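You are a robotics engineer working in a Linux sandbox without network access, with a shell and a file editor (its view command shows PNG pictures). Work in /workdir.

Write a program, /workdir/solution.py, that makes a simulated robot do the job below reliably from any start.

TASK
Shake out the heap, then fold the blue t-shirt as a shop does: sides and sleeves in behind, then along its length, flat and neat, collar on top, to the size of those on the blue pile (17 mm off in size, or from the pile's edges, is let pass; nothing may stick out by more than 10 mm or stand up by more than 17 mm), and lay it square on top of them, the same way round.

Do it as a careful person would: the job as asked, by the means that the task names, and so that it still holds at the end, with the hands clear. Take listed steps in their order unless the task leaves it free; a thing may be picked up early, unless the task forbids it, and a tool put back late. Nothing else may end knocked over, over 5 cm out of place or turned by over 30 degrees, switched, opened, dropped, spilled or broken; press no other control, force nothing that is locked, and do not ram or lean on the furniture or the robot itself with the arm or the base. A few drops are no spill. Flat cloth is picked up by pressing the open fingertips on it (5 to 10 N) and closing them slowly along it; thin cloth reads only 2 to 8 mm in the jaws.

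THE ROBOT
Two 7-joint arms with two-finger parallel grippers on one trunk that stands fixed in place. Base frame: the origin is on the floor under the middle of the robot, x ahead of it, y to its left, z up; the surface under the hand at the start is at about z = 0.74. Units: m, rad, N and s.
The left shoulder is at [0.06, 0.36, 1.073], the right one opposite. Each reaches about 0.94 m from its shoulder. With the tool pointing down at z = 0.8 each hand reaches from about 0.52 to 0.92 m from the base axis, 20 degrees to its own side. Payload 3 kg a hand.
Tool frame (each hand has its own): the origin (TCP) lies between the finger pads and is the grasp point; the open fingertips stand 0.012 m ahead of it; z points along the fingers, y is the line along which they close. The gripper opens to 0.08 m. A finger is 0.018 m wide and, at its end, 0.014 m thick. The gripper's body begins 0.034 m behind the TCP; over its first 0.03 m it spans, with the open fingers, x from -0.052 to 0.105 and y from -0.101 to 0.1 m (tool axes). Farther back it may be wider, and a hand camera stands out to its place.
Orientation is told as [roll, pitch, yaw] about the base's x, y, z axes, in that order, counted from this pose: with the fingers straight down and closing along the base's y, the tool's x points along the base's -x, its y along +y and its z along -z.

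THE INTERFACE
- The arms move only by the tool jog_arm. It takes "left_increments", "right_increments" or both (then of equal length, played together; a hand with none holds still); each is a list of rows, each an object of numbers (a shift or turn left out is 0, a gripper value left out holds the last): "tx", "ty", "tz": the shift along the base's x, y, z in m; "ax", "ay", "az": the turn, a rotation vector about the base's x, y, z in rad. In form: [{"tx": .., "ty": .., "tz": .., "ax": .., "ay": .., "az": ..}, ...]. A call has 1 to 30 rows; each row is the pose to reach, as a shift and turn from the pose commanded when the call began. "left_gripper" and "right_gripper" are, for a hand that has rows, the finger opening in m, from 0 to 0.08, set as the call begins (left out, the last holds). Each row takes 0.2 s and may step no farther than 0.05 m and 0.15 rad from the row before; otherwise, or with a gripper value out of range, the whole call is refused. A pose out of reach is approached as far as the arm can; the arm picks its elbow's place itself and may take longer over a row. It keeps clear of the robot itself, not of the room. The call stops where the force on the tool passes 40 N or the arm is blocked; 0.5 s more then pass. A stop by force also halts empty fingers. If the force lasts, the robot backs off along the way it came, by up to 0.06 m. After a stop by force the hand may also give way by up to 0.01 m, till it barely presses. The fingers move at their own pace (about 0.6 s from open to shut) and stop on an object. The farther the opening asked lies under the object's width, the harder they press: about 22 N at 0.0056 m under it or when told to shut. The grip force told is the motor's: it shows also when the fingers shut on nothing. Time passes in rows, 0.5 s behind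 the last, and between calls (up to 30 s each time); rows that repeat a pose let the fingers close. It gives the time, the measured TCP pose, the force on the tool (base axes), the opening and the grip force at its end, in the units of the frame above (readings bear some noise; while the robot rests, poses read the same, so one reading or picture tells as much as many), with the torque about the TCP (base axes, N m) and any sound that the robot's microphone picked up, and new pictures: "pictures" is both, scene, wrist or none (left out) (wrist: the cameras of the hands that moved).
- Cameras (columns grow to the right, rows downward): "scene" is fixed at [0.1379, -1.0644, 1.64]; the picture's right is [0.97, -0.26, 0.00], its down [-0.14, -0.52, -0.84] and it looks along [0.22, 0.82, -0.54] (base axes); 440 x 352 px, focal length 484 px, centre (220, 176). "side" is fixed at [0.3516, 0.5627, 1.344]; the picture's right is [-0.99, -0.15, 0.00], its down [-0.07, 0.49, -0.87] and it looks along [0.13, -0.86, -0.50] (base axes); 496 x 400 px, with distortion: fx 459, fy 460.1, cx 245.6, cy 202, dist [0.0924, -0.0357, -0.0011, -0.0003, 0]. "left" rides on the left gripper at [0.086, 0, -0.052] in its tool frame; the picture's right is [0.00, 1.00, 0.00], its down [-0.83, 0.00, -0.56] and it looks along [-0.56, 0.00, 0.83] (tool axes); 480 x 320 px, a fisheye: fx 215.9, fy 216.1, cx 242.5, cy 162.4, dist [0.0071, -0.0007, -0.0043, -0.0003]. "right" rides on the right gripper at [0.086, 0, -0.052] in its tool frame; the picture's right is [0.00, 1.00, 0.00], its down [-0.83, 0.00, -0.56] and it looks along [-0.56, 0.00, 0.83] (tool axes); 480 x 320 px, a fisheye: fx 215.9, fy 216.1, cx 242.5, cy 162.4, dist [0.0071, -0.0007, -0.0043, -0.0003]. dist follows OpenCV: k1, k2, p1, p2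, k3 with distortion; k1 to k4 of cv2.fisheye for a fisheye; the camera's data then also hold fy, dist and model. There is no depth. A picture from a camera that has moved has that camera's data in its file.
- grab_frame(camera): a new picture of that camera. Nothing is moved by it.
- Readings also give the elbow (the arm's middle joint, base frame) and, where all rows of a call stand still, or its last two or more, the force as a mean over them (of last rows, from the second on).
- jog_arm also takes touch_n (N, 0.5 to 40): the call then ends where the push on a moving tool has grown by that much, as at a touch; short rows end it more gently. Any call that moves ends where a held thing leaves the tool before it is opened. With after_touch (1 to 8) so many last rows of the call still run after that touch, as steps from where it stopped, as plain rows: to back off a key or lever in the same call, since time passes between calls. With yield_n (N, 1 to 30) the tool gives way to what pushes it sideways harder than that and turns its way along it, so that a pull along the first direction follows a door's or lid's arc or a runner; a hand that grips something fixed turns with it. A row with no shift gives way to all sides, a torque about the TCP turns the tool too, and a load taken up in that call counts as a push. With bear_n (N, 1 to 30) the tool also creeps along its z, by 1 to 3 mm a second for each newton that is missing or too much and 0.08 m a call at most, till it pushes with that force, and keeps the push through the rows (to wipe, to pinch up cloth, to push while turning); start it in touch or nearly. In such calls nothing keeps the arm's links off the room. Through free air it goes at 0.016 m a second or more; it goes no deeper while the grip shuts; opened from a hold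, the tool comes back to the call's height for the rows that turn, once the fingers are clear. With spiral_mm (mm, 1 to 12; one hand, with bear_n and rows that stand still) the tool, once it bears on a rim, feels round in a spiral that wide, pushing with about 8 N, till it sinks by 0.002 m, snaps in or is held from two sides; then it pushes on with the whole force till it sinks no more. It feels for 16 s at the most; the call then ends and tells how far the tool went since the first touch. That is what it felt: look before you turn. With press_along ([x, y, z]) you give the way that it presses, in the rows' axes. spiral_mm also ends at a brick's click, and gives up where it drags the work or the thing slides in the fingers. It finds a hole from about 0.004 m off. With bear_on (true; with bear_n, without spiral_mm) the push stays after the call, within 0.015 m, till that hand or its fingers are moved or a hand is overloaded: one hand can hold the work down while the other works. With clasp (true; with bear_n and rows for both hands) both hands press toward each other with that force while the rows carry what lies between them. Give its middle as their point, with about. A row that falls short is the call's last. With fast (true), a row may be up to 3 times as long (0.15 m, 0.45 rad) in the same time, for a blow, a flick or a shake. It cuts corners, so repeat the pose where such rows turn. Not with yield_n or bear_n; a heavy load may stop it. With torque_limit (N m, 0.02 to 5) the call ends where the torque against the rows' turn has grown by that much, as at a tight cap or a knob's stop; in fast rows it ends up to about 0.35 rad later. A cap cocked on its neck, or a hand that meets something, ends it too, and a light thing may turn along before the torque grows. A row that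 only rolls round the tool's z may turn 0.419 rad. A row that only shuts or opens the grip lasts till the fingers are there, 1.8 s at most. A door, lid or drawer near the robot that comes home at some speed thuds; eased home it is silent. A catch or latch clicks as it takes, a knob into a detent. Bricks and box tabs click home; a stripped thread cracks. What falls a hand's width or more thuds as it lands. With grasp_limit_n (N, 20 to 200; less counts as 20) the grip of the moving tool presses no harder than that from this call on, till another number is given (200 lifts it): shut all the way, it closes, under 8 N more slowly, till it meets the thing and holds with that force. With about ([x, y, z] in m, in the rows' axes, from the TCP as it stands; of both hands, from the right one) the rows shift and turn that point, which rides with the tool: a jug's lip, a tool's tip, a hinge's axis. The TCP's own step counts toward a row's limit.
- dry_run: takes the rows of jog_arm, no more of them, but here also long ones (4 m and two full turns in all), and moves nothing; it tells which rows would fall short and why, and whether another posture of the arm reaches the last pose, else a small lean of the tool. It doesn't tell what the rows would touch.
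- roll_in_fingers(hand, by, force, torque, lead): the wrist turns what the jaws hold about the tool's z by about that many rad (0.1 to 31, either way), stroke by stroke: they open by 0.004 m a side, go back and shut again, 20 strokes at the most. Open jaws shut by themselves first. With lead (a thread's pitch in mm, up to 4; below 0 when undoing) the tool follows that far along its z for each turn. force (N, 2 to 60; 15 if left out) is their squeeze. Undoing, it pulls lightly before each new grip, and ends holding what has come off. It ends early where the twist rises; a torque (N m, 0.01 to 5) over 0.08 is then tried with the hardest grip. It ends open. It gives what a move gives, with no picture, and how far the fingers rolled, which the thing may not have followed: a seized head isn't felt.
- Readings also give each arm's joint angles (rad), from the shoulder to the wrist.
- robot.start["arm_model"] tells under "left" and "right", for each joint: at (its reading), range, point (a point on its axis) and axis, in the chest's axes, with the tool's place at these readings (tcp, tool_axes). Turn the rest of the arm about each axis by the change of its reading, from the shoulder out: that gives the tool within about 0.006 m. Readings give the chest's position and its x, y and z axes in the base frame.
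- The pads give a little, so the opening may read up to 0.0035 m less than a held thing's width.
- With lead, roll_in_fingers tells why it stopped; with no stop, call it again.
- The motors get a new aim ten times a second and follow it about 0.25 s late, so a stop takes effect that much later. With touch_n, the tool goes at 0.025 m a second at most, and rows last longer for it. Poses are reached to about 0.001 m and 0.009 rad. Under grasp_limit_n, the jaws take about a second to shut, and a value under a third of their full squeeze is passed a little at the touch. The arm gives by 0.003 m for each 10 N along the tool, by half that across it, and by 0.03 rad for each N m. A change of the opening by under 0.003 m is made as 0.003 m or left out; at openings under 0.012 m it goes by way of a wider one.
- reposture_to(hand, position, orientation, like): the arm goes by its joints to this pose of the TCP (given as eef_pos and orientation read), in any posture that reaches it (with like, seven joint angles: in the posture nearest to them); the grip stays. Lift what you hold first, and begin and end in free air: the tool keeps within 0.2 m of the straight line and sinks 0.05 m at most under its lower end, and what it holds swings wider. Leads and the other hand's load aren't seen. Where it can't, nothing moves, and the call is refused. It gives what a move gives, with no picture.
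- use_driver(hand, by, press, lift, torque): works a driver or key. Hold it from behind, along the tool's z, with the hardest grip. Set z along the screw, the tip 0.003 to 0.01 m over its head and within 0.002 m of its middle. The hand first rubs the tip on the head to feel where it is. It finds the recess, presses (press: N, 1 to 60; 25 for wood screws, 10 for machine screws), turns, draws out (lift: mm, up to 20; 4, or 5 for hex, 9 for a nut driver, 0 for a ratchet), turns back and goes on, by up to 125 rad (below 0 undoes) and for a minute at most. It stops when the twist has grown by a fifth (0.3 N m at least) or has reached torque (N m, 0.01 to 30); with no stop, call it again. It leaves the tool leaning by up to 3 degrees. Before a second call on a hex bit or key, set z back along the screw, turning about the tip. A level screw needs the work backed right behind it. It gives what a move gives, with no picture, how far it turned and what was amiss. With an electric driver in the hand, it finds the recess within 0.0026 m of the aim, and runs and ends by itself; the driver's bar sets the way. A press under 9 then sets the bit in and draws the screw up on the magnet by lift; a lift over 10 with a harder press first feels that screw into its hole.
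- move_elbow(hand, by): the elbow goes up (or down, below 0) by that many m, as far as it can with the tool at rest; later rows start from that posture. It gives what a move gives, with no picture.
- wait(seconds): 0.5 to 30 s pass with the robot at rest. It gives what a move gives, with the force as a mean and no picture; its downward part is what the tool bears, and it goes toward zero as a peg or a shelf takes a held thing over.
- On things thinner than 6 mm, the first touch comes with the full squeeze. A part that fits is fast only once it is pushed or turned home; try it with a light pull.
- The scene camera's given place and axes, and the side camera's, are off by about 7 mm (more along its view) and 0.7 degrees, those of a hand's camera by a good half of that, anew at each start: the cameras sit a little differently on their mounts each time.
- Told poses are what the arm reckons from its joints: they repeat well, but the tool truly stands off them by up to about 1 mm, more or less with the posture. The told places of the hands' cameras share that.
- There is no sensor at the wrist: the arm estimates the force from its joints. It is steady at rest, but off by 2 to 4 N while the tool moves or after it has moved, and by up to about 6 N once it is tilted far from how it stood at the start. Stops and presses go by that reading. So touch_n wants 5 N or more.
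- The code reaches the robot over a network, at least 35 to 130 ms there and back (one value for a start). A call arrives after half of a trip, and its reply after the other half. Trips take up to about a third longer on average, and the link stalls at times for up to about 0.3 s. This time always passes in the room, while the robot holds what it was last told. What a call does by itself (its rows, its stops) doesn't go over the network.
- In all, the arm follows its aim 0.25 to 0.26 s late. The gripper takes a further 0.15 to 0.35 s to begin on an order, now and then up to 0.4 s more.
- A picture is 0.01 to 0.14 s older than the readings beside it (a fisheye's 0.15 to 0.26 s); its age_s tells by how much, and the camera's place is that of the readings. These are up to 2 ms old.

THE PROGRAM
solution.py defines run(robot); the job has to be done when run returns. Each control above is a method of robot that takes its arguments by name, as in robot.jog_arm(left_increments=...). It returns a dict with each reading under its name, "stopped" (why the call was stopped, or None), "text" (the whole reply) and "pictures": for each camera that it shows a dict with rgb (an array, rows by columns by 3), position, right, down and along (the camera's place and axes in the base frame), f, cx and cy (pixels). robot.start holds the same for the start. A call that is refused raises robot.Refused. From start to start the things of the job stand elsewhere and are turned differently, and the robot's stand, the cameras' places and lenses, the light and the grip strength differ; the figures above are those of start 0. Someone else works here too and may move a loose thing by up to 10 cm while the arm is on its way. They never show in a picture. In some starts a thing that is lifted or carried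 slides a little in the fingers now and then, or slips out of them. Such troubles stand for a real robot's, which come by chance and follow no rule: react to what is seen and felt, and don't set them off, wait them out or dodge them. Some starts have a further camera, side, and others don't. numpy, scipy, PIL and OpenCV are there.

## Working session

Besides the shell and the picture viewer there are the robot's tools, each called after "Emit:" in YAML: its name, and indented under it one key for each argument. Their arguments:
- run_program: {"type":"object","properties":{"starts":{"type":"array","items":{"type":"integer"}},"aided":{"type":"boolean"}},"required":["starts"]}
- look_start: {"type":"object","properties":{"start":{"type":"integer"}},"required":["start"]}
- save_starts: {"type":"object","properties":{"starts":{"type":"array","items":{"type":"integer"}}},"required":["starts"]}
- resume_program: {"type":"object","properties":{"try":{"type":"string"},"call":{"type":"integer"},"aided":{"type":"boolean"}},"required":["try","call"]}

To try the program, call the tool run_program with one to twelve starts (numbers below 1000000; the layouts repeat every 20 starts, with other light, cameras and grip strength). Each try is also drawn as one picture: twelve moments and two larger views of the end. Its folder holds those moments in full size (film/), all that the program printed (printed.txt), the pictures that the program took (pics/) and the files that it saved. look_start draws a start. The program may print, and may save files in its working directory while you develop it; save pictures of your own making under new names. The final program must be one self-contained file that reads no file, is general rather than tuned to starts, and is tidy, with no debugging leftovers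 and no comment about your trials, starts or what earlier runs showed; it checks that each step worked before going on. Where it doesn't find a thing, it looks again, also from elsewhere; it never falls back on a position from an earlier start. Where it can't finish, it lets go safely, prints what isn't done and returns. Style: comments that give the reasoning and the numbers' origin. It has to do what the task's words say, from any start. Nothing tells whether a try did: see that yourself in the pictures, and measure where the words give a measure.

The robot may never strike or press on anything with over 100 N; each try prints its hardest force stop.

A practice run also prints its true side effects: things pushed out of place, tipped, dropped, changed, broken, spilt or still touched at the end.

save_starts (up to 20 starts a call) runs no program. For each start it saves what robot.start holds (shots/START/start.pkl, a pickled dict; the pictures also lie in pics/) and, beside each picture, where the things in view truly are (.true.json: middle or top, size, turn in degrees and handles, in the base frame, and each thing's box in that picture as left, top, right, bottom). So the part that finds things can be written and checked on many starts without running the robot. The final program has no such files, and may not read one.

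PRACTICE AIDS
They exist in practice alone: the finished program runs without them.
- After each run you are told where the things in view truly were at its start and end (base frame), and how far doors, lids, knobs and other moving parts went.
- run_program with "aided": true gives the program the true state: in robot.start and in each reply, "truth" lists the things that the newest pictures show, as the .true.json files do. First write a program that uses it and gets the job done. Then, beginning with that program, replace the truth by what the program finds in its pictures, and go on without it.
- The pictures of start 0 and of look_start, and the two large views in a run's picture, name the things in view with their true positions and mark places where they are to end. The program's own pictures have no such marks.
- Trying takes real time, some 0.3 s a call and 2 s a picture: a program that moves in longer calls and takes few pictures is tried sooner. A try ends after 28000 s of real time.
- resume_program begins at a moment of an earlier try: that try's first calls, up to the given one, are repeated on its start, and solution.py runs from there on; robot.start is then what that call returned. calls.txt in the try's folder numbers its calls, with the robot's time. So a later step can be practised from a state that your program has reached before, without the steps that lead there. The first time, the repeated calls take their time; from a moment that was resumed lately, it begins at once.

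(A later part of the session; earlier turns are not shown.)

```bash
cd /workdir; ls; wc -l src/*.py; sed -n 1,330p src/d_job.py
```

```text
dev
pics
runs
shots
solution.py
src
start0
view
  227 src/a_arms.py
  268 src/b_eyes.py
  128 src/c_shape.py
  604 src/d_job.py
 1227 total

# -------------------------------------------------------------------------------------- the job

CLEAR = TABLE + 0.19    # hands pass over the heap (0.13 m) and all other things at this height
FINGERTIP = 0.012       # the fingertips stand this far ahead of the TCP, from the task
DIAGONAL = 0.455        # a cuff and the other cuff, or the far hem corner, held this far apart are not yet taut
NARROW = -0.24          # the splay that keeps the wrists apart when the fingers are 0.15 m from each other


class Job:
    def __init__(self, robot):
        self.arms = Arms(robot)
        self.error = {hand: np.zeros(6) for hand in HANDS}     # of the cameras' mounts
        self.pile = self.table = None
        self.middle = 0.05      # y of the middle of the free stretch of table, till it has been seen
        self.twist = {}         # of each hand that shares the shirt, against the line between them
        self.missed = []        # places on the heap's rim where the jaws came up empty
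        self.laid = None        # the way that the hands went when they last laid the shirt down

    # -------------------------------------------------------------------------------- looking

    def picture(self, hand):
        return self.arms.call("grab_frame", camera=hand)["pictures"][hand]

    def rise(self, hands=HANDS):
        low = [hand for hand in hands if self.arms.pose(hand)[2] < CLEAR - 0.02]
        if not low:
            return
        try:
            self.arms.dash(self.arms.level(low, CLEAR))
        except Setback:     # one arm is in the other's way, and each has room toward its own side
            self.arms.move({hand: self.arms.level([hand], CLEAR)[hand] + [0, 0.1 * SIDE[hand], 0, 0, 0, 0] for hand in low})

    @staticmethod
    def parked(hand):
        return pose_at((0.45, 0.42 * SIDE[hand]), 1.08)

    def go(self, goals, opening=0.08):
        """Takes empty hands to poses well over the table, by way of their own sides if they get in each other's way."""
        self.rise(goals)
        try:
            self.arms.dash(goals, opening=opening, rest=1)
        except Setback:
            for hand in goals:
                try:
                    self.arms.dash({hand: np.r_[self.parked(hand)[:3], self.arms.pose(hand)[3:]]})
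                except Setback:
                    pass    # the other hand may have to leave first
            for hand in goals:
                self.arms.straighten_elbow(hand, always=True)
            self.arms.dash({hand: self.parked(hand) for hand in goals}, goals, opening=opening, rest=1)

    def find_pile(self):
        """Looks for the emblem on top of the pile, from one place after another."""
        top = self.pile.top if self.pile else TABLE + 0.04      # two folded shirts, till it is measured
        places = [self.pile.emblem + [0.05, 0]] if self.pile else []
        for place in places + [(0.5, -0.33), (0.55, -0.5), (0.5, -0.1), (0.62, -0.3)]:
            self.go({"right": camera_over(place, 1.22), "left": self.parked("left")})
            picture = self.picture("right")
            emblem = View(picture, self.error["right"], top).emblem_near(place, 0.25)
            if emblem is not None:
                return np.r_[emblem, top], picture
        raise GiveUp("the blue pile was not found")

    def calibrate(self):
        """Finds how the hand cameras truly sit, from the pile's emblem as seen from several sides.

        Their given places are some 4 mm and 0.4 degrees off, which is a third of all that the fold
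        may miss by. The error turns with the hand while the emblem stays, so both can be solved for.
        """
        for _ in range(3):
            emblem, picture = self.find_pile()
            pictures = [("right", picture)]
            # Offset from the emblem, height, yaw and tilt: near and far, and from opposite sides.
            for hand, offset, z, yaw, tilt in (
                    ("right", (0.03, 0.0), 1.0, 0.0, 0.2), ("right", (0.15, -0.06), 1.1, 1.5, 0.3),
                    ("right", (0.1, -0.02), 1.0, 2.9, 0.6), ("right", (0.1, -0.02), 1.25, 2.9, 0.35),
                    ("left", (0.0, 0.28), 1.05, 0.0, 0.25), ("left", (0.0, 0.27), 1.03, -1.57, 0.9),
                    ("left", (0.05, 0.25), 1.1, -3.0, 0.4)):
                aside = pose_at((0.45, min(emblem[1] - 0.12, -0.42)), 1.08) if hand == "left" else self.parked("left")
                if pictures[-1][0] != hand:
                    self.go({OTHER[hand]: aside})
                try:
                    self.go({hand: camera_over(emblem[:2] + offset, z, yaw, tilt)})
                except Setback:
                    pass    # a picture from where the hand got to serves as well
                pictures.append((hand, self.picture(hand)))

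            sights = []
            for hand, picture in pictures:
                seen_at = View(picture, np.zeros(6), emblem[2]).emblem_near(emblem[:2], 0.15)
                if seen_at is not None:
                    sights.append((HANDS.index(hand), picture, project(picture, np.r_[seen_at, emblem[2]], np.zeros(6))))

            def misfit(unknowns):
                errors = unknowns[3:].reshape(2, 6)
                pixels = [project(picture, unknowns[:3], errors[index]) - pixel for index, picture, pixel in sights]
                # Each is weighed by its spread: 0.4 px, and 2.5 mm and 0.0045 rad about each axis.
                return np.r_[np.ravel(pixels) / 0.4, np.ravel(errors / np.repeat([0.0025, 0.0045], 3))]
            fit = least_squares(misfit, np.r_[emblem, np.zeros(12)], x_scale=0.003)
            # A worse fit than 2 px means that the pile was moved meanwhile.
            if len(sights) >= 6 and np.abs(fit.fun[:-12]).max() < 5:
                self.error = dict(zip(HANDS, fit.x[3:].reshape(2, 6)))
                return fit.x[:3]
        raise GiveUp("the hand cameras could not be checked against the pile")

    def measure_pile(self, emblem):
        """From close above, where the top shirt hides the flanks of those beneath."""
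        for _ in range(3):
            self.go({"right": camera_over(emblem[:2] + [0.03, 0], 1.08, tilt=0.2), "left": self.parked("left")})
            view = View(self.picture("right"), self.error["right"], emblem[2])
            seen_at = view.emblem_near(emblem[:2], 0.15)
            if seen_at is not None and np.linalg.norm(seen_at - emblem[:2]) < 0.02:
                self.pile = Pile(view, seen_at)
                return
            emblem = self.find_pile()[0] if seen_at is None else np.r_[seen_at, emblem[2]]
        raise Setback("the pile could not be measured")

    @property
    def width(self):
        """Of the folded shirt: midway between the top shirt's and that of the whole pile, which is 0.012 m more."""
        return self.pile.width + 0.005

    def look(self):
        """Maps the table anew with both cameras, and from more places if the shirt is not all in view."""
        x = min(self.table.edge + 0.24, 0.53) if self.table else 0.5
        views = []
        for tilt, spread in ((0.28, 0.22), (0.6, 0.22), (0.1, 0.36)):
            self.go({hand: camera_over((x, self.middle + spread * SIDE[hand]), 1.22, tilt=tilt) for hand in HANDS})
            for hand in HANDS:
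                self.arms.straighten_elbow(hand)
            pictures = {hand: self.picture(hand) for hand in HANDS}
            views += [View(pictures[hand], self.error[hand], TABLE + 0.003) for hand in HANDS]
            if len(views) == 2:
                emblem = View(pictures["right"], self.error["right"], self.pile.top).emblem_near(self.pile.emblem, 0.13)
                if emblem is not None and np.linalg.norm(emblem - self.pile.emblem) > 0.005:
                    self.measure_pile(np.r_[emblem, self.pile.top])
                if self.table is None:
                    continue    # the first map has to reach the wall
            self.table = Table(views, self.pile, self.table)
            if self.table.whole:
                break
        if self.table.shirt is None:
            raise Setback("the shirt was not found")

    def site(self):
        """The hem's frame for folding: collar at the table's front edge, where both hands reach all of the shirt."""
        room = [0.095, 0, 0, 0.05, 0, 0, 0]     # a hand needs more at the hem than along a cuff
        corners = np.c_[SHIRT, room + room[-2::-1]]
        between = (SHIRT + np.roll(SHIRT, 1, axis=0)) / 2
        x = self.table.edge + 0.035 + COLLAR_TIP[1]
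        places = [Frame((x, y), (-1, 0)) for y in sorted(np.arange(-0.2, 0.2, 0.005), key=abs)]
        return self.table.best_place(places, np.vstack([corners, np.pad(between, ((0, 0), (0, 1)))]))

    # -------------------------------------------------------------------------------- handling

    def pinch_pose(self, hand, xy, yaw, opening, beside=None):
        """A pose with both fingertips on the table at xy, as near to this yaw and to upright as room and reach allow."""
        # The line of closing matters more than the camera's side.
        choices = [(abs(np.sin(turn)) + 0.2 * abs(turn) + abs(pitch), turn, pitch)
                   for turn in np.radians(np.arange(-180, 180, 15)) for pitch in np.arange(-0.48, 0.5, 0.08)]
        for _, turn, pitch in sorted(choices):
            turned = unwound(hand, xy, yaw + turn)
            pose = pose_at(xy, TABLE + FINGERTIP, turned, pitch * heading(turned))
            if wrist_limited(hand, xy, turned) != turned or not NEAREST < wrist_distance(hand, pose) < FARTHEST:
                continue
            if self.table.has_room_for(pose, opening) and (beside is None or hands_gap(pose, beside) > 0.05):
                return pose
        raise Setback(f"no room for the {hand} hand at the cloth")

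    def approach(self, poses, opening):
        """Brings hands over these poses, and an idle one out of their way."""
        goals = {hand: np.r_[pose[:2], CLEAR, pose[3:]] for hand, pose in poses.items()}
        goals.update({hand: self.parked(hand) for hand in HANDS if hand not in poses and not self.arms.holds(hand)})
        self.go(goals, opening)

    def pinch(self, poses, opening, thickness=0.0):
        """Presses the open fingertips on the cloth (7 N, of the task's 5 to 10) and closes them along it."""
        arms = self.arms
        self.approach(poses, opening)
        arms.move({hand: pose + [0, 0, thickness + 0.007, 0, 0, 0] for hand, pose in poses.items()})
        arms.follow({hand: [arms.pose(hand)] * 4 for hand in poses}, bear_n=7)
        try:
            arms.stay(poses, opening=0, bear_n=7, grasp_limit_n=60)
        except Setback:     # a fingertip has caught on the bare table; the hand has eased off since
            arms.stay(poses, opening=0, grasp_limit_n=60)
        self.check_hold(poses)

    def check_hold(self, hands):
        for hand in hands:
            if not self.arms.holds(hand):
                raise Setback(f"the {hand} hand has no cloth in it")

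    def pair_poses(self, left, right):
        """Poses for two corners with the cameras turned outward, so that the shirt will hang square between the jaws."""
        if arms_gap({"left": left, "right": right}) < 0.11:     # the robot keeps its arms about 0.09 m apart
            raise Setback("the arms would have to cross")
        course = bearing(left - right) - QUARTER
        pose = self.pinch_pose("left", left, course - QUARTER, 0.035)
        return {"left": pose, "right": self.pinch_pose("right", right, course + QUARTER, 0.035, beside=pose)}

    def pinch_pair(self, pairs):
        """Takes the first of these (left, right) pairs of corners that the hands can get at; gives its index."""
        for index, pair in enumerate(pairs):
            try:
                poses = self.pair_poses(*pair)
            except Setback:
                continue
            self.pinch(poses, 0.035)
            self.note_twist()
            return index
        raise Setback("the hands cannot get at two corners of the shirt")

    def shared_hold(self):
        """Where both hands are, as [x, y, z, course, span]; the left hand is on the left of the course."""
        left, right = (self.arms.pose(hand)[:3] for hand in HANDS)
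        return np.r_[(left + right) / 2, wrap(bearing(left - right) - QUARTER), np.linalg.norm((left - right)[:2])]

    def note_twist(self):
        course = self.shared_hold()[3]
        self.twist = {hand: self.arms.pose(hand)[3] - course for hand in HANDS}

    def hold_poses(self, hold, splay=0.0):
        """Both hands' poses for a shared hold; splay points their fingers away from each other, or below 0 together."""
        poses = {}
        for hand in HANDS:
            outward = SIDE[hand] * leftward(heading(hold[3]))
            xy = hold[:2] + hold[4] / 2 * outward
            poses[hand] = pose_at(xy, hold[2], wrist_limited(hand, xy, hold[3] + self.twist[hand]), splay * outward)
        return poses

    def carry(self, *holds, splay=0.0, **options):
        """Moves both hands through shared holds, in legs short enough to keep the span while they turn."""
        waypoints, last = [], self.shared_hold()
        for hold in map(np.asarray, holds):
            legs = int(np.ceil(abs(hold[3] - last[3]) / 0.25 + 1e-9))
            waypoints += [self.hold_poses(last + (hold - last) * (leg + 1) / legs, splay) for leg in range(legs)]
            last = hold
        self.arms.move(*waypoints, **options)
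        self.check_hold(HANDS)

    def shake(self, hands):
        up, down = self.arms.shifted(hands, (0, 0, 0)), self.arms.shifted(hands, (0, 0, -0.08))
        self.arms.follow({hand: [down[hand], up[hand]] * 3 + [up[hand]] for hand in hands}, fast=True)
        self.check_hold(hands)

    def stretch(self, most):
        """Draws the hands apart to this span, or till the cloth between them is just straight; gives the span."""
        self.carry(np.r_[self.shared_hold()[:4], most], step=0.01, touch_n=6)
        if self.arms.state["stopped"]:      # at 6 N the knit and the arms have given 0.026 m
            self.carry(self.shared_hold() - [0, 0, 0, 0, 0.026])
        return self.shared_hold()[4]

    def release(self, hands, onward=(0, 0), lift=0.008):
        """Opens the jaws and strokes the pinched bit flat in the direction onward, then lifts off."""
        self.arms.stay(hands, opening=0.03)
        stroke = [(0.25, lift), (0.6, lift), (1, lift)] if np.any(onward) else []
        self.arms.move(*(self.arms.shifted(hands, np.r_[np.multiply(onward, share), up])
                         for share, up in stroke + [(1, 0.012), (1, 0.03), (1, 0.07)]))

    def let_go(self):
        """Puts down whatever is held, on the free part of the table, and opens the hands."""
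        holding = [hand for hand in HANDS if self.arms.holds(hand) and self.arms.pose(hand)[2] > TABLE + 0.06]
        try:
            if holding:
                idle = {hand: self.parked(hand) for hand in HANDS if hand not in holding}
                if idle:
                    self.go(idle)
                here = np.mean([self.arms.pose(hand)[:3] for hand in holding], axis=0)
                shift = np.r_[self.table.edge + 0.22, self.middle, max(here[2], TABLE + 0.4)] - here
                self.arms.move(self.arms.shifted(holding, shift * [0, 0, 1]), self.arms.shifted(holding, shift))
                self.arms.move(self.arms.level(holding, TABLE + 0.1))
        except Setback:
            pass    # then it is let go where it is
        self.arms.stay(HANDS, opening=0.04)
        self.rise()

    # --------------------------------------------------------------------------- shaking out

    def pinch_rim(self):
        """Takes the shirt by a part that sticks out, where fewest layers lie; gives the hand that has it."""
        shirt = thick_part(self.table.shirt)
        centre, rim = MAP_XY[shirt].mean(axis=0), outline(shirt)
        tips = [farthest(rim, heading(angle)) for angle in np.radians(np.arange(0, 360, 20))]
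        for tip in sorted(tips, key=lambda tip: (sum(np.linalg.norm(tip - place) < 0.04 for place in self.missed),
                                                 area(shirt & (np.linalg.norm(MAP_XY - tip, axis=-1) < 0.05)))):
            hand = "left" if tip[1] > centre[1] else "right"
            try:
                pose = self.pinch_pose(hand, just_inside(shirt, tip), bearing(centre - tip), 0.045)
            except Setback:
                continue
            self.missed.append(tip)
            self.pinch({hand: pose}, 0.045)
            self.missed.pop()
            return hand
        raise Setback("no edge of the shirt can be reached")

    def trail(self, hand):
        """Shakes the shirt from one hand and draws it down along the table like a rope, lowest point first."""
        x, side = self.table.edge + 0.2, SIDE[hand]
        start, end = (x, self.middle - 0.17 * side), (x, self.middle + 0.24 * side)
        self.go({OTHER[hand]: pose_at((0.4, -0.52 * side), 1.1)})
        here = self.arms.pose(hand)
        # No point of the shirt is farther than 0.52 m from another.
        self.arms.move({hand: pose_at(here, max(here[2], TABLE + 0.3), here[3])},
                       {hand: pose_at(start, TABLE + 0.55, -side * QUARTER)}, step=0.045, turn=0.14)
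        self.shake([hand])
        self.arms.move({hand: pose_at(end, TABLE + 0.13, -side * QUARTER, (0, -0.25 * side))}, step=0.045)
        self.check_hold([hand])

    def pinch_far_end(self, hand):
        """Takes the end of the trailed shirt that is farthest from the other hand: a hem corner or a cuff."""
        holder = self.arms.pose(OTHER[hand])
        for x in (holder[0] + 0.04, holder[0] + 0.12):
            self.go({hand: camera_over((x, self.middle + 0.18 * SIDE[hand]), 1.15)})
            shirt = shirt_in([View(self.picture(hand), self.error[hand], TABLE + 0.005)], self.pile)
            if shirt is not None:
                rim = outline(shirt)
                rim = rim[SIDE[hand] * (rim[:, 1] - holder[1]) > 0.12]
                if len(rim):
                    tip = rim[np.argmax(np.linalg.norm(rim - holder[:2], axis=1))]
                    pose = self.pinch_pose(hand, just_inside(shirt, tip), bearing(holder[:2] - tip), 0.045, holder)
                    return self.pinch({hand: pose}, 0.045)
        raise Setback("the end of the trailed shirt was not found")

    def hang(self, span):
        """Lifts the shirt in both hands and shakes it, so high that it would swing over all things if one lost it."""
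        hold = self.shared_hold()
        low = np.r_[hold[:2], max(hold[2], TABLE + 0.1), hold[3], min(hold[4], span)]
        half = np.r_[(hold[:2] + [self.table.edge + 0.14, self.middle]) / 2, TABLE + 0.27, hold[3] / 3, low[4]]
```

View /workdir/view/m.png

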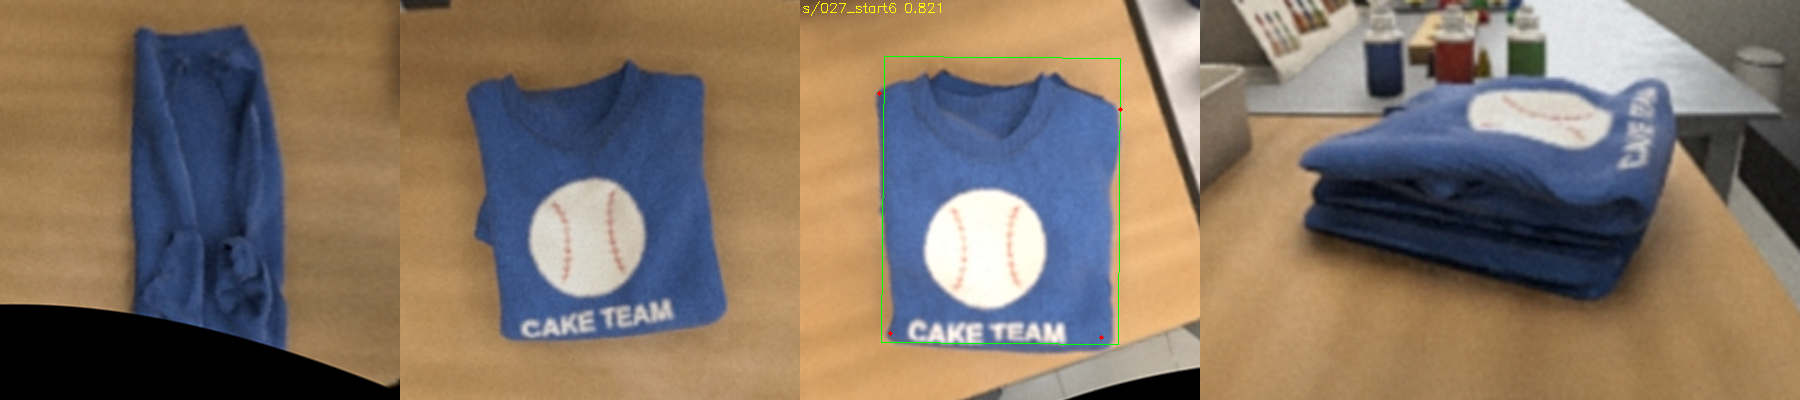

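```bash
cd /workdir; sed -n 330,604p src/d_job.py
```

```text
        half = np.r_[(hold[:2] + [self.table.edge + 0.14, self.middle]) / 2, TABLE + 0.27, hold[3] / 3, low[4]]
        self.carry(low, half, np.r_[self.table.edge + 0.12, self.middle, TABLE + 0.6, 0, low[4]], step=0.045)
        self.shake(HANDS)

    def lay(self, end, span, length, swerve=0.0):
        """Draws the hanging shirt down along a 45 degree slope, so that this length of it lies flat behind the hands.

        The hands finish at the frame end, heading along it; with a swerve they come in on a curve.
        The last 0.04 m are level, which pulls out any slack. Low as they then are, the hands may
        have to splay to keep their cameras over other things.
        """
        course = bearing(end.along)
        for height, splay in itertools.product((0.022, 0.032, 0.045, 0.065), (0, 0.15, 0.3, 0.45)):
            holds = [np.r_[end.at(0, v), TABLE + height, course, span] for v in (-0.04, 0)]
            if all(self.table.has_room_for(within_reach(hand, pose), 0.03)
                   for hold in holds for hand, pose in self.hold_poses(hold, splay).items()):
                break
        legs = 5 if swerve else 1
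        for leg in range(legs):
            run = (length - height) / legs
            turned = course + swerve * ((leg + 1) / legs) ** 1.5
            xy = holds[0][:2] - run * heading((turned + holds[0][3]) / 2)
            holds.insert(0, np.r_[xy, holds[0][2] + run, turned, span])
        self.carry(holds[0], splay=splay, rest=2)
        self.carry(*holds[1:], splay=splay, step=0.03)
        self.release(HANDS, 0.02 * end.along, lift=0.004)
        self.laid = end.along

    def shake_out(self):
        """From any tangle to the shirt laid out double along its diagonal.

        The lowest point of a hanging shirt is a hem corner or a cuff, and hung from that, the
        lowest is the cuff or corner opposite.
        """
        hand = self.pinch_rim()
        for turn in range(5):
            self.trail(hand)
            hand = OTHER[hand]
            self.pinch_far_end(hand)
            self.note_twist()
            if turn > 0:
                self.hang(0.33)
                span = self.stretch(DIAGONAL)
                if span > 0.4 or turn == 4:     # no nearer pair of corners spans that much
                    break
            self.arms.stay([OTHER[hand]], opening=0.06)
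            self.arms.move(self.arms.shifted([OTHER[hand]], (0, -0.05 * SIDE[hand], 0.05)))
        self.shake(HANDS)
        # Either end may be the cuff; the other cuff then lies 0.31 m behind the line, off its middle.
        shape = [(side * u, v, room) for side in (1, -1)
                 for u, v, room in ((0.25, 0, 0.06), (0.11, -0.31, 0.07), (0.2, -0.15, 0))]
        places = [Frame((self.table.edge + x, self.middle + y), heading(course))
                  for course in (0, 0.2, -0.2, 0.4, -0.4, 0.55, -0.55) for x in (0.36, 0.38, 0.4, 0.34)
                  for y in np.arange(-0.08, 0.08, 0.01)]
        self.lay(self.table.best_place(places, shape), span, 0.31)

    def lay_by_corners(self):
        """Hangs the doubled shirt by two neighbouring corners, which opens it, and lays it down again."""
        pairs = loose_corner_pairs(self.table.shirt, self.laid)
        self.pinch_pair([ordered for pair in pairs for ordered in (pair, pair[::-1])])
        self.hang(0.40)
        span = self.stretch(DIAGONAL)
        # By the hem or by one side it hangs at full length, by the cuffs only as far as they are from the hem.
        self.lay(Frame((min(self.table.edge + 0.43, 0.72), self.middle), (1, 0)), span, 0.34 if span > 0.4 else 0.38)

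    def face_up(self):
        return area(self.table.white & morph(self.table.shirt, cv2.MORPH_ERODE, 0.016)) > 0.0003

    def lay_by_hem(self, left, right):
        """Hangs the shirt by its hem corners and lays it on the folding site, if it can face down.

        The corner in the left hand decides which face ends on top. Where the arms would have to
        cross for that, the hem is first laid pointing away from the robot, midway between the arms,
        so that either hand can take either corner.
        """
        pair = [just_inside(self.table.shirt, corner) for corner in ((left, right) if self.face_up() else (right, left))]
        faces_down = self.pinch_pair([pair, pair[::-1]]) == 0
        self.hang(0.29)
        span = self.stretch(0.302)      # the hem's width, less what lies beyond the fingers
        if faces_down:
            self.lay(Frame(self.site().origin - [0.015, 0], (1, 0)), span, 0.41)
        else:
            side = 1 if self.middle > 0 else -1
            end = Frame((min(self.table.edge + 0.27, 0.57), self.middle - 0.14 * side), heading(-1.7 * side))
            self.lay(end, span, 0.38, swerve=1.1 * side)

    def flaws(self, frame, misfit):
        """What keeps the open shirt from being folded where and as it lies."""
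        shirt, site = self.table.shirt, self.site()
        checks = {
            "it is face up": self.face_up(),
            "it is off the site": np.linalg.norm(frame.at(0, 0.2) - site.at(0, 0.2)) > 0.05 or frame.along @ site.along < 0.98,
            "it is not flat": np.percentile(np.abs(misfit), 90) > 0.008 or np.abs(misfit).max() > 0.02,
            # A sleeve that is turned under so far that it no longer shows would reach past the fold line.
            "a sleeve is turned in": min(sleeve_reach(shirt, frame, side) for side in (1, -1)) < 0.172}
        return [flaw for flaw, present in checks.items() if present]

    def spread_out(self):
        """Works on the shirt till it lies open and face down on the folding site; gives its frame there."""
        hangs, setbacks = 0, 0
        for _ in range(16):
            try:
                self.look()
                self.middle = self.site().origin[1]
                hem = find_hem(self.table.shirt)
                shaken = self.laid is not None
                if hem and shaken:
                    frame, misfit = settle(self.table.shirt, hem[0], firm_edges({}))
                    if not self.flaws(frame, misfit):
                        return frame
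                hangs += 1
                # A doubled shirt covers 0.06 m^2 at least, a heap less than half of that.
                if not shaken or setbacks > 1 or area(self.table.shirt) < 0.05 or hangs > (7 if hem else 3):
                    self.shake_out()
                    hangs = 0
                elif hem:
                    self.lay_by_hem(*hem[1:])
                else:
                    self.lay_by_corners()
                setbacks = 0
            except Setback:
                setbacks += 1
                self.let_go()
        raise GiveUp("the shirt could not be spread out")

    # ------------------------------------------------------------------------------- folding

    def track(self, frame, half_widths):
        """Looks again, and gives the frame of the partly folded shirt as it lies now."""
        self.look()
        frame, misfit = settle(self.table.shirt, frame, firm_edges(half_widths))
        if np.median(np.abs(misfit)) > 0.008:
            raise Setback("the shirt no longer lies as it was folded")
        return frame

    def arc(self, ends):
        """Takes pinched cloth over to the poses ends, on half an ellipse: low, so that the rest stays lying."""
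        angles = np.linspace(0, np.pi, 17)[1:]
        paths = {}
        for hand, end in ends.items():
            start = self.arms.pose(hand)
            rise = 0.3 * np.linalg.norm((end - start)[:2])
            paths[hand] = [start + (end - start) * (1 - np.cos(angle)) / 2 + [0, 0, rise * np.sin(angle), 0, 0, 0]
                           for angle in angles]
        self.arms.follow(paths)
        self.check_hold(ends)

    @staticmethod
    def hand_for(frame, side):
        return "left" if side * frame.across[1] > 0 else "right"

    def open_sleeve(self, frame, side):
        """Sweeps outward just over a sleeve, which unrolls its end if that has curled over onto it."""
        hand, start = self.hand_for(frame, side), frame.at(side * 0.12, 0.325)
        course = unit(side * frame.across - 0.45 * frame.along)     # square to the line that a sleeve curls along
        for length in (0.11, 0.09, 0.07):
            try:    # the room is checked 0.015 m farther out, for the cloth that the fingers push along
                pose = self.pinch_pose(hand, start + (length + 0.015) * course, bearing(-course), 0.025)
            except Setback:
                continue
            begin, end = (np.r_[start + run * course, pose[2] + 0.008, pose[3:]] for run in (0, length))
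            self.approach({hand: begin}, 0.025)
            self.arms.move({hand: begin})
            self.arms.move({hand: end}, {hand: end + [0, 0, 0.04, 0, 0, 0]}, step=0.015)
            return

    def fold_over(self, frame, grips, line, pull, height, stroke):
        """Takes the cloth to its mirror image in the line at u = line, plus a pull toward the collar.

        Of the grips it takes the first where the jaws can close square to the fold: a ridge that is
        pinched up the other way is too stiff to turn over.
        """
        side = np.sign(frame.local(grips[0])[0])
        hand, inward, yaw = self.hand_for(frame, side), -side * frame.across, bearing(-frame.along)
        pose = min((self.pinch_pose(hand, grip, yaw, 0.03) for grip in grips),
                   key=lambda pose: max(abs(np.sin(pose[3] - yaw)), 0.6))
        self.pinch({hand: pose}, 0.03)
        end = pose[:2] + 2 * (abs(frame.local(pose[:2])[0]) - line) * inward + pull * frame.along
        self.arc({hand: pose_at(end, TABLE + height, pose[3])})
        self.release([hand], stroke * inward)

    def fold_side(self, frame, side, half_widths):
        """Folds in one side, by its hem corner and then by its sleeve; gives the shirt's frame after that.

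        The pinch takes up cloth, which brings a fold some 0.009 m inside the line that the hand is
        mirrored in. That is left so at the hem, which then hides under the collar half. Pulling the
        sleeve toward the collar keeps the side seam taut, and so the fold straight.
        """
        outward = side * frame.across
        corner = farthest(outline(self.table.shirt), outward - frame.along)
        self.fold_over(frame, [just_inside(self.table.shirt, corner)], self.width / 2, 0.01, 0.028, 0.015)
        frame = self.track(frame, half_widths)
        line = self.width / 2 + 0.009
        if -side in half_widths:    # the second fold makes up for what the first has missed by
            missed = np.median(flank(self.table.shirt, frame, -side, STATIONS[STATIONS > 0.22])) - self.width / 2
            line -= np.clip(missed, -0.008, 0.008)
        # Held by its middle, the sleeve ends turned back on itself and clear of the other one.
        self.fold_over(frame, [frame.at(side * u, 0.305) for u in (0.18, 0.17, 0.16)], line, 0.018, 0.03, 0)
        return self.track(frame, half_widths)

    def draw_in(self, frame, side, v, reach, excess):
        """Draws a flap farther in under the shut fingertips; its fold follows by 0.7 of their way."""
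        hand, arms = self.hand_for(frame, side), self.arms
        pose = self.pinch_pose(hand, frame.at(side * (reach - 0.03), np.clip(v, 0.05, 0.35)), bearing(-frame.along), 0)
        self.approach({hand: pose}, 0)
        arms.move({hand: pose + [0, 0, 0.013, 0, 0, 0]})
        arms.follow({hand: [arms.pose(hand)] * 4}, bear_n=5)
        way = -side * frame.across * min(excess / 0.7, 0.035)
        arms.move(arms.shifted([hand], np.r_[way, 0]), step=0.007, rest=1, bear_n=5)
        arms.move(arms.shifted([hand], (0, 0, 0.07)))

    def fold_sides(self, frame):
        """Folds both sides onto the back; gives the frame of the strip's middle line, and its width."""
        curled = [side for side in (1, -1) if sleeve_reach(self.table.shirt, frame, side) < CUFF_TIP[0] - 0.015]
        for side in curled:
            self.open_sleeve(frame, side)
            frame = self.track(frame, {})
        half_widths = {}
        for side in (1, -1):
            half_widths[side] = self.width / 2
            frame = self.fold_side(frame, side, half_widths)
        for _ in range(5):
            axis, flanks = strip_axis(self.table.shirt, frame)
            if flanks.max() < self.width / 2 + 0.005:
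                break
            index, station = np.unravel_index(flanks.argmax(), flanks.shape)
            self.draw_in(axis, (1, -1)[index], STATIONS[station], flanks.max(), flanks.max() - self.width / 2)
            frame = self.track(frame, half_widths)
        axis, flanks = strip_axis(self.table.shirt, frame)
        width = np.median(flanks.sum(axis=0)[STATIONS > 0.22])
        if abs(width - self.width) > 0.012 or flanks.max() > width / 2 + 0.01:
            raise Setback("the sides were not folded to the pile's width")
        return axis, width

    def pinch_across(self, middle, course, width, thickness):
        """Takes the folded shirt with both hands near its two sides, the jaws closing along its length."""
        self.twist = {hand: -SIDE[hand] * QUARTER for hand in HANDS}
        span = max(width - 0.032, 0.15)     # any nearer, and the wrists would meet
        self.pinch(self.hold_poses(np.r_[middle, TABLE + FINGERTIP, course, span], -0.1), 0.04, thickness)
        return span

    def fold_length(self, frame, width):
        """Takes the strip by the shoulders and lays its collar half over the hem half."""
        course = bearing(-frame.along)
        span = self.pinch_across(frame.at(0, 0.385), course, width, 0.005)
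        self.arc(self.hold_poses(np.r_[frame.at(0, 0.034), TABLE + 0.04, course, span], NARROW))
        self.release(HANDS, -0.02 * frame.along)

    # ------------------------------------------------------------------------------ stacking

    def fold_edge(self, frame):
        """The frame at the middle of the packet's fold, pointing to its collar end, and the width there."""
        self.look()
        u, v = frame.local(outline(self.table.shirt))
        edge = (np.abs(u) < 0.065) & (v > 0.12)
        if not edge.any():
            raise Setback("the folded shirt is not where it was")
        slope, offset = np.polyfit(u[edge], v[edge], 1)
        fold = Frame(frame.at(0, offset), slope * frame.across - frame.along)
        left, right = (flank(self.table.shirt, fold, side, (0.03, 0.05, 0.07)).mean() for side in (1, -1))
        return Frame(fold.at((left - right) / 2, 0), fold.along), left + right

    def stack(self, frame):
        """Lifts the packet by its fold, so that both halves hang straight, and lays it on the pile collar first."""
        fold, width = self.fold_edge(frame)
        self.measure_pile(np.r_[self.pile.emblem, self.pile.top])
        span = self.pinch_across(fold.at(0, 0.017), bearing(fold.along), width, 0.007)
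        start = self.shared_hold()
        self.carry(*(start + np.r_[0.17 * (1 - np.cos(angle)) * fold.along, 0.3 * np.sin(angle), 0, 0]
                     for angle in np.linspace(0, QUARTER, 8)[1:]), splay=NARROW, step=0.03)
        pile = self.pile
        course, top = bearing(pile.along), pile.top + 0.006     # the map's plane lies that far under its ridges
        self.carry(np.r_[pile.at(0, 0.135), top + 0.27, course, span], splay=NARROW, step=0.03, rest=5)
        self.carry(np.r_[pile.at(0, -0.089), top + 0.03, course, span], splay=NARROW, step=0.02)
        self.release(HANDS)
```

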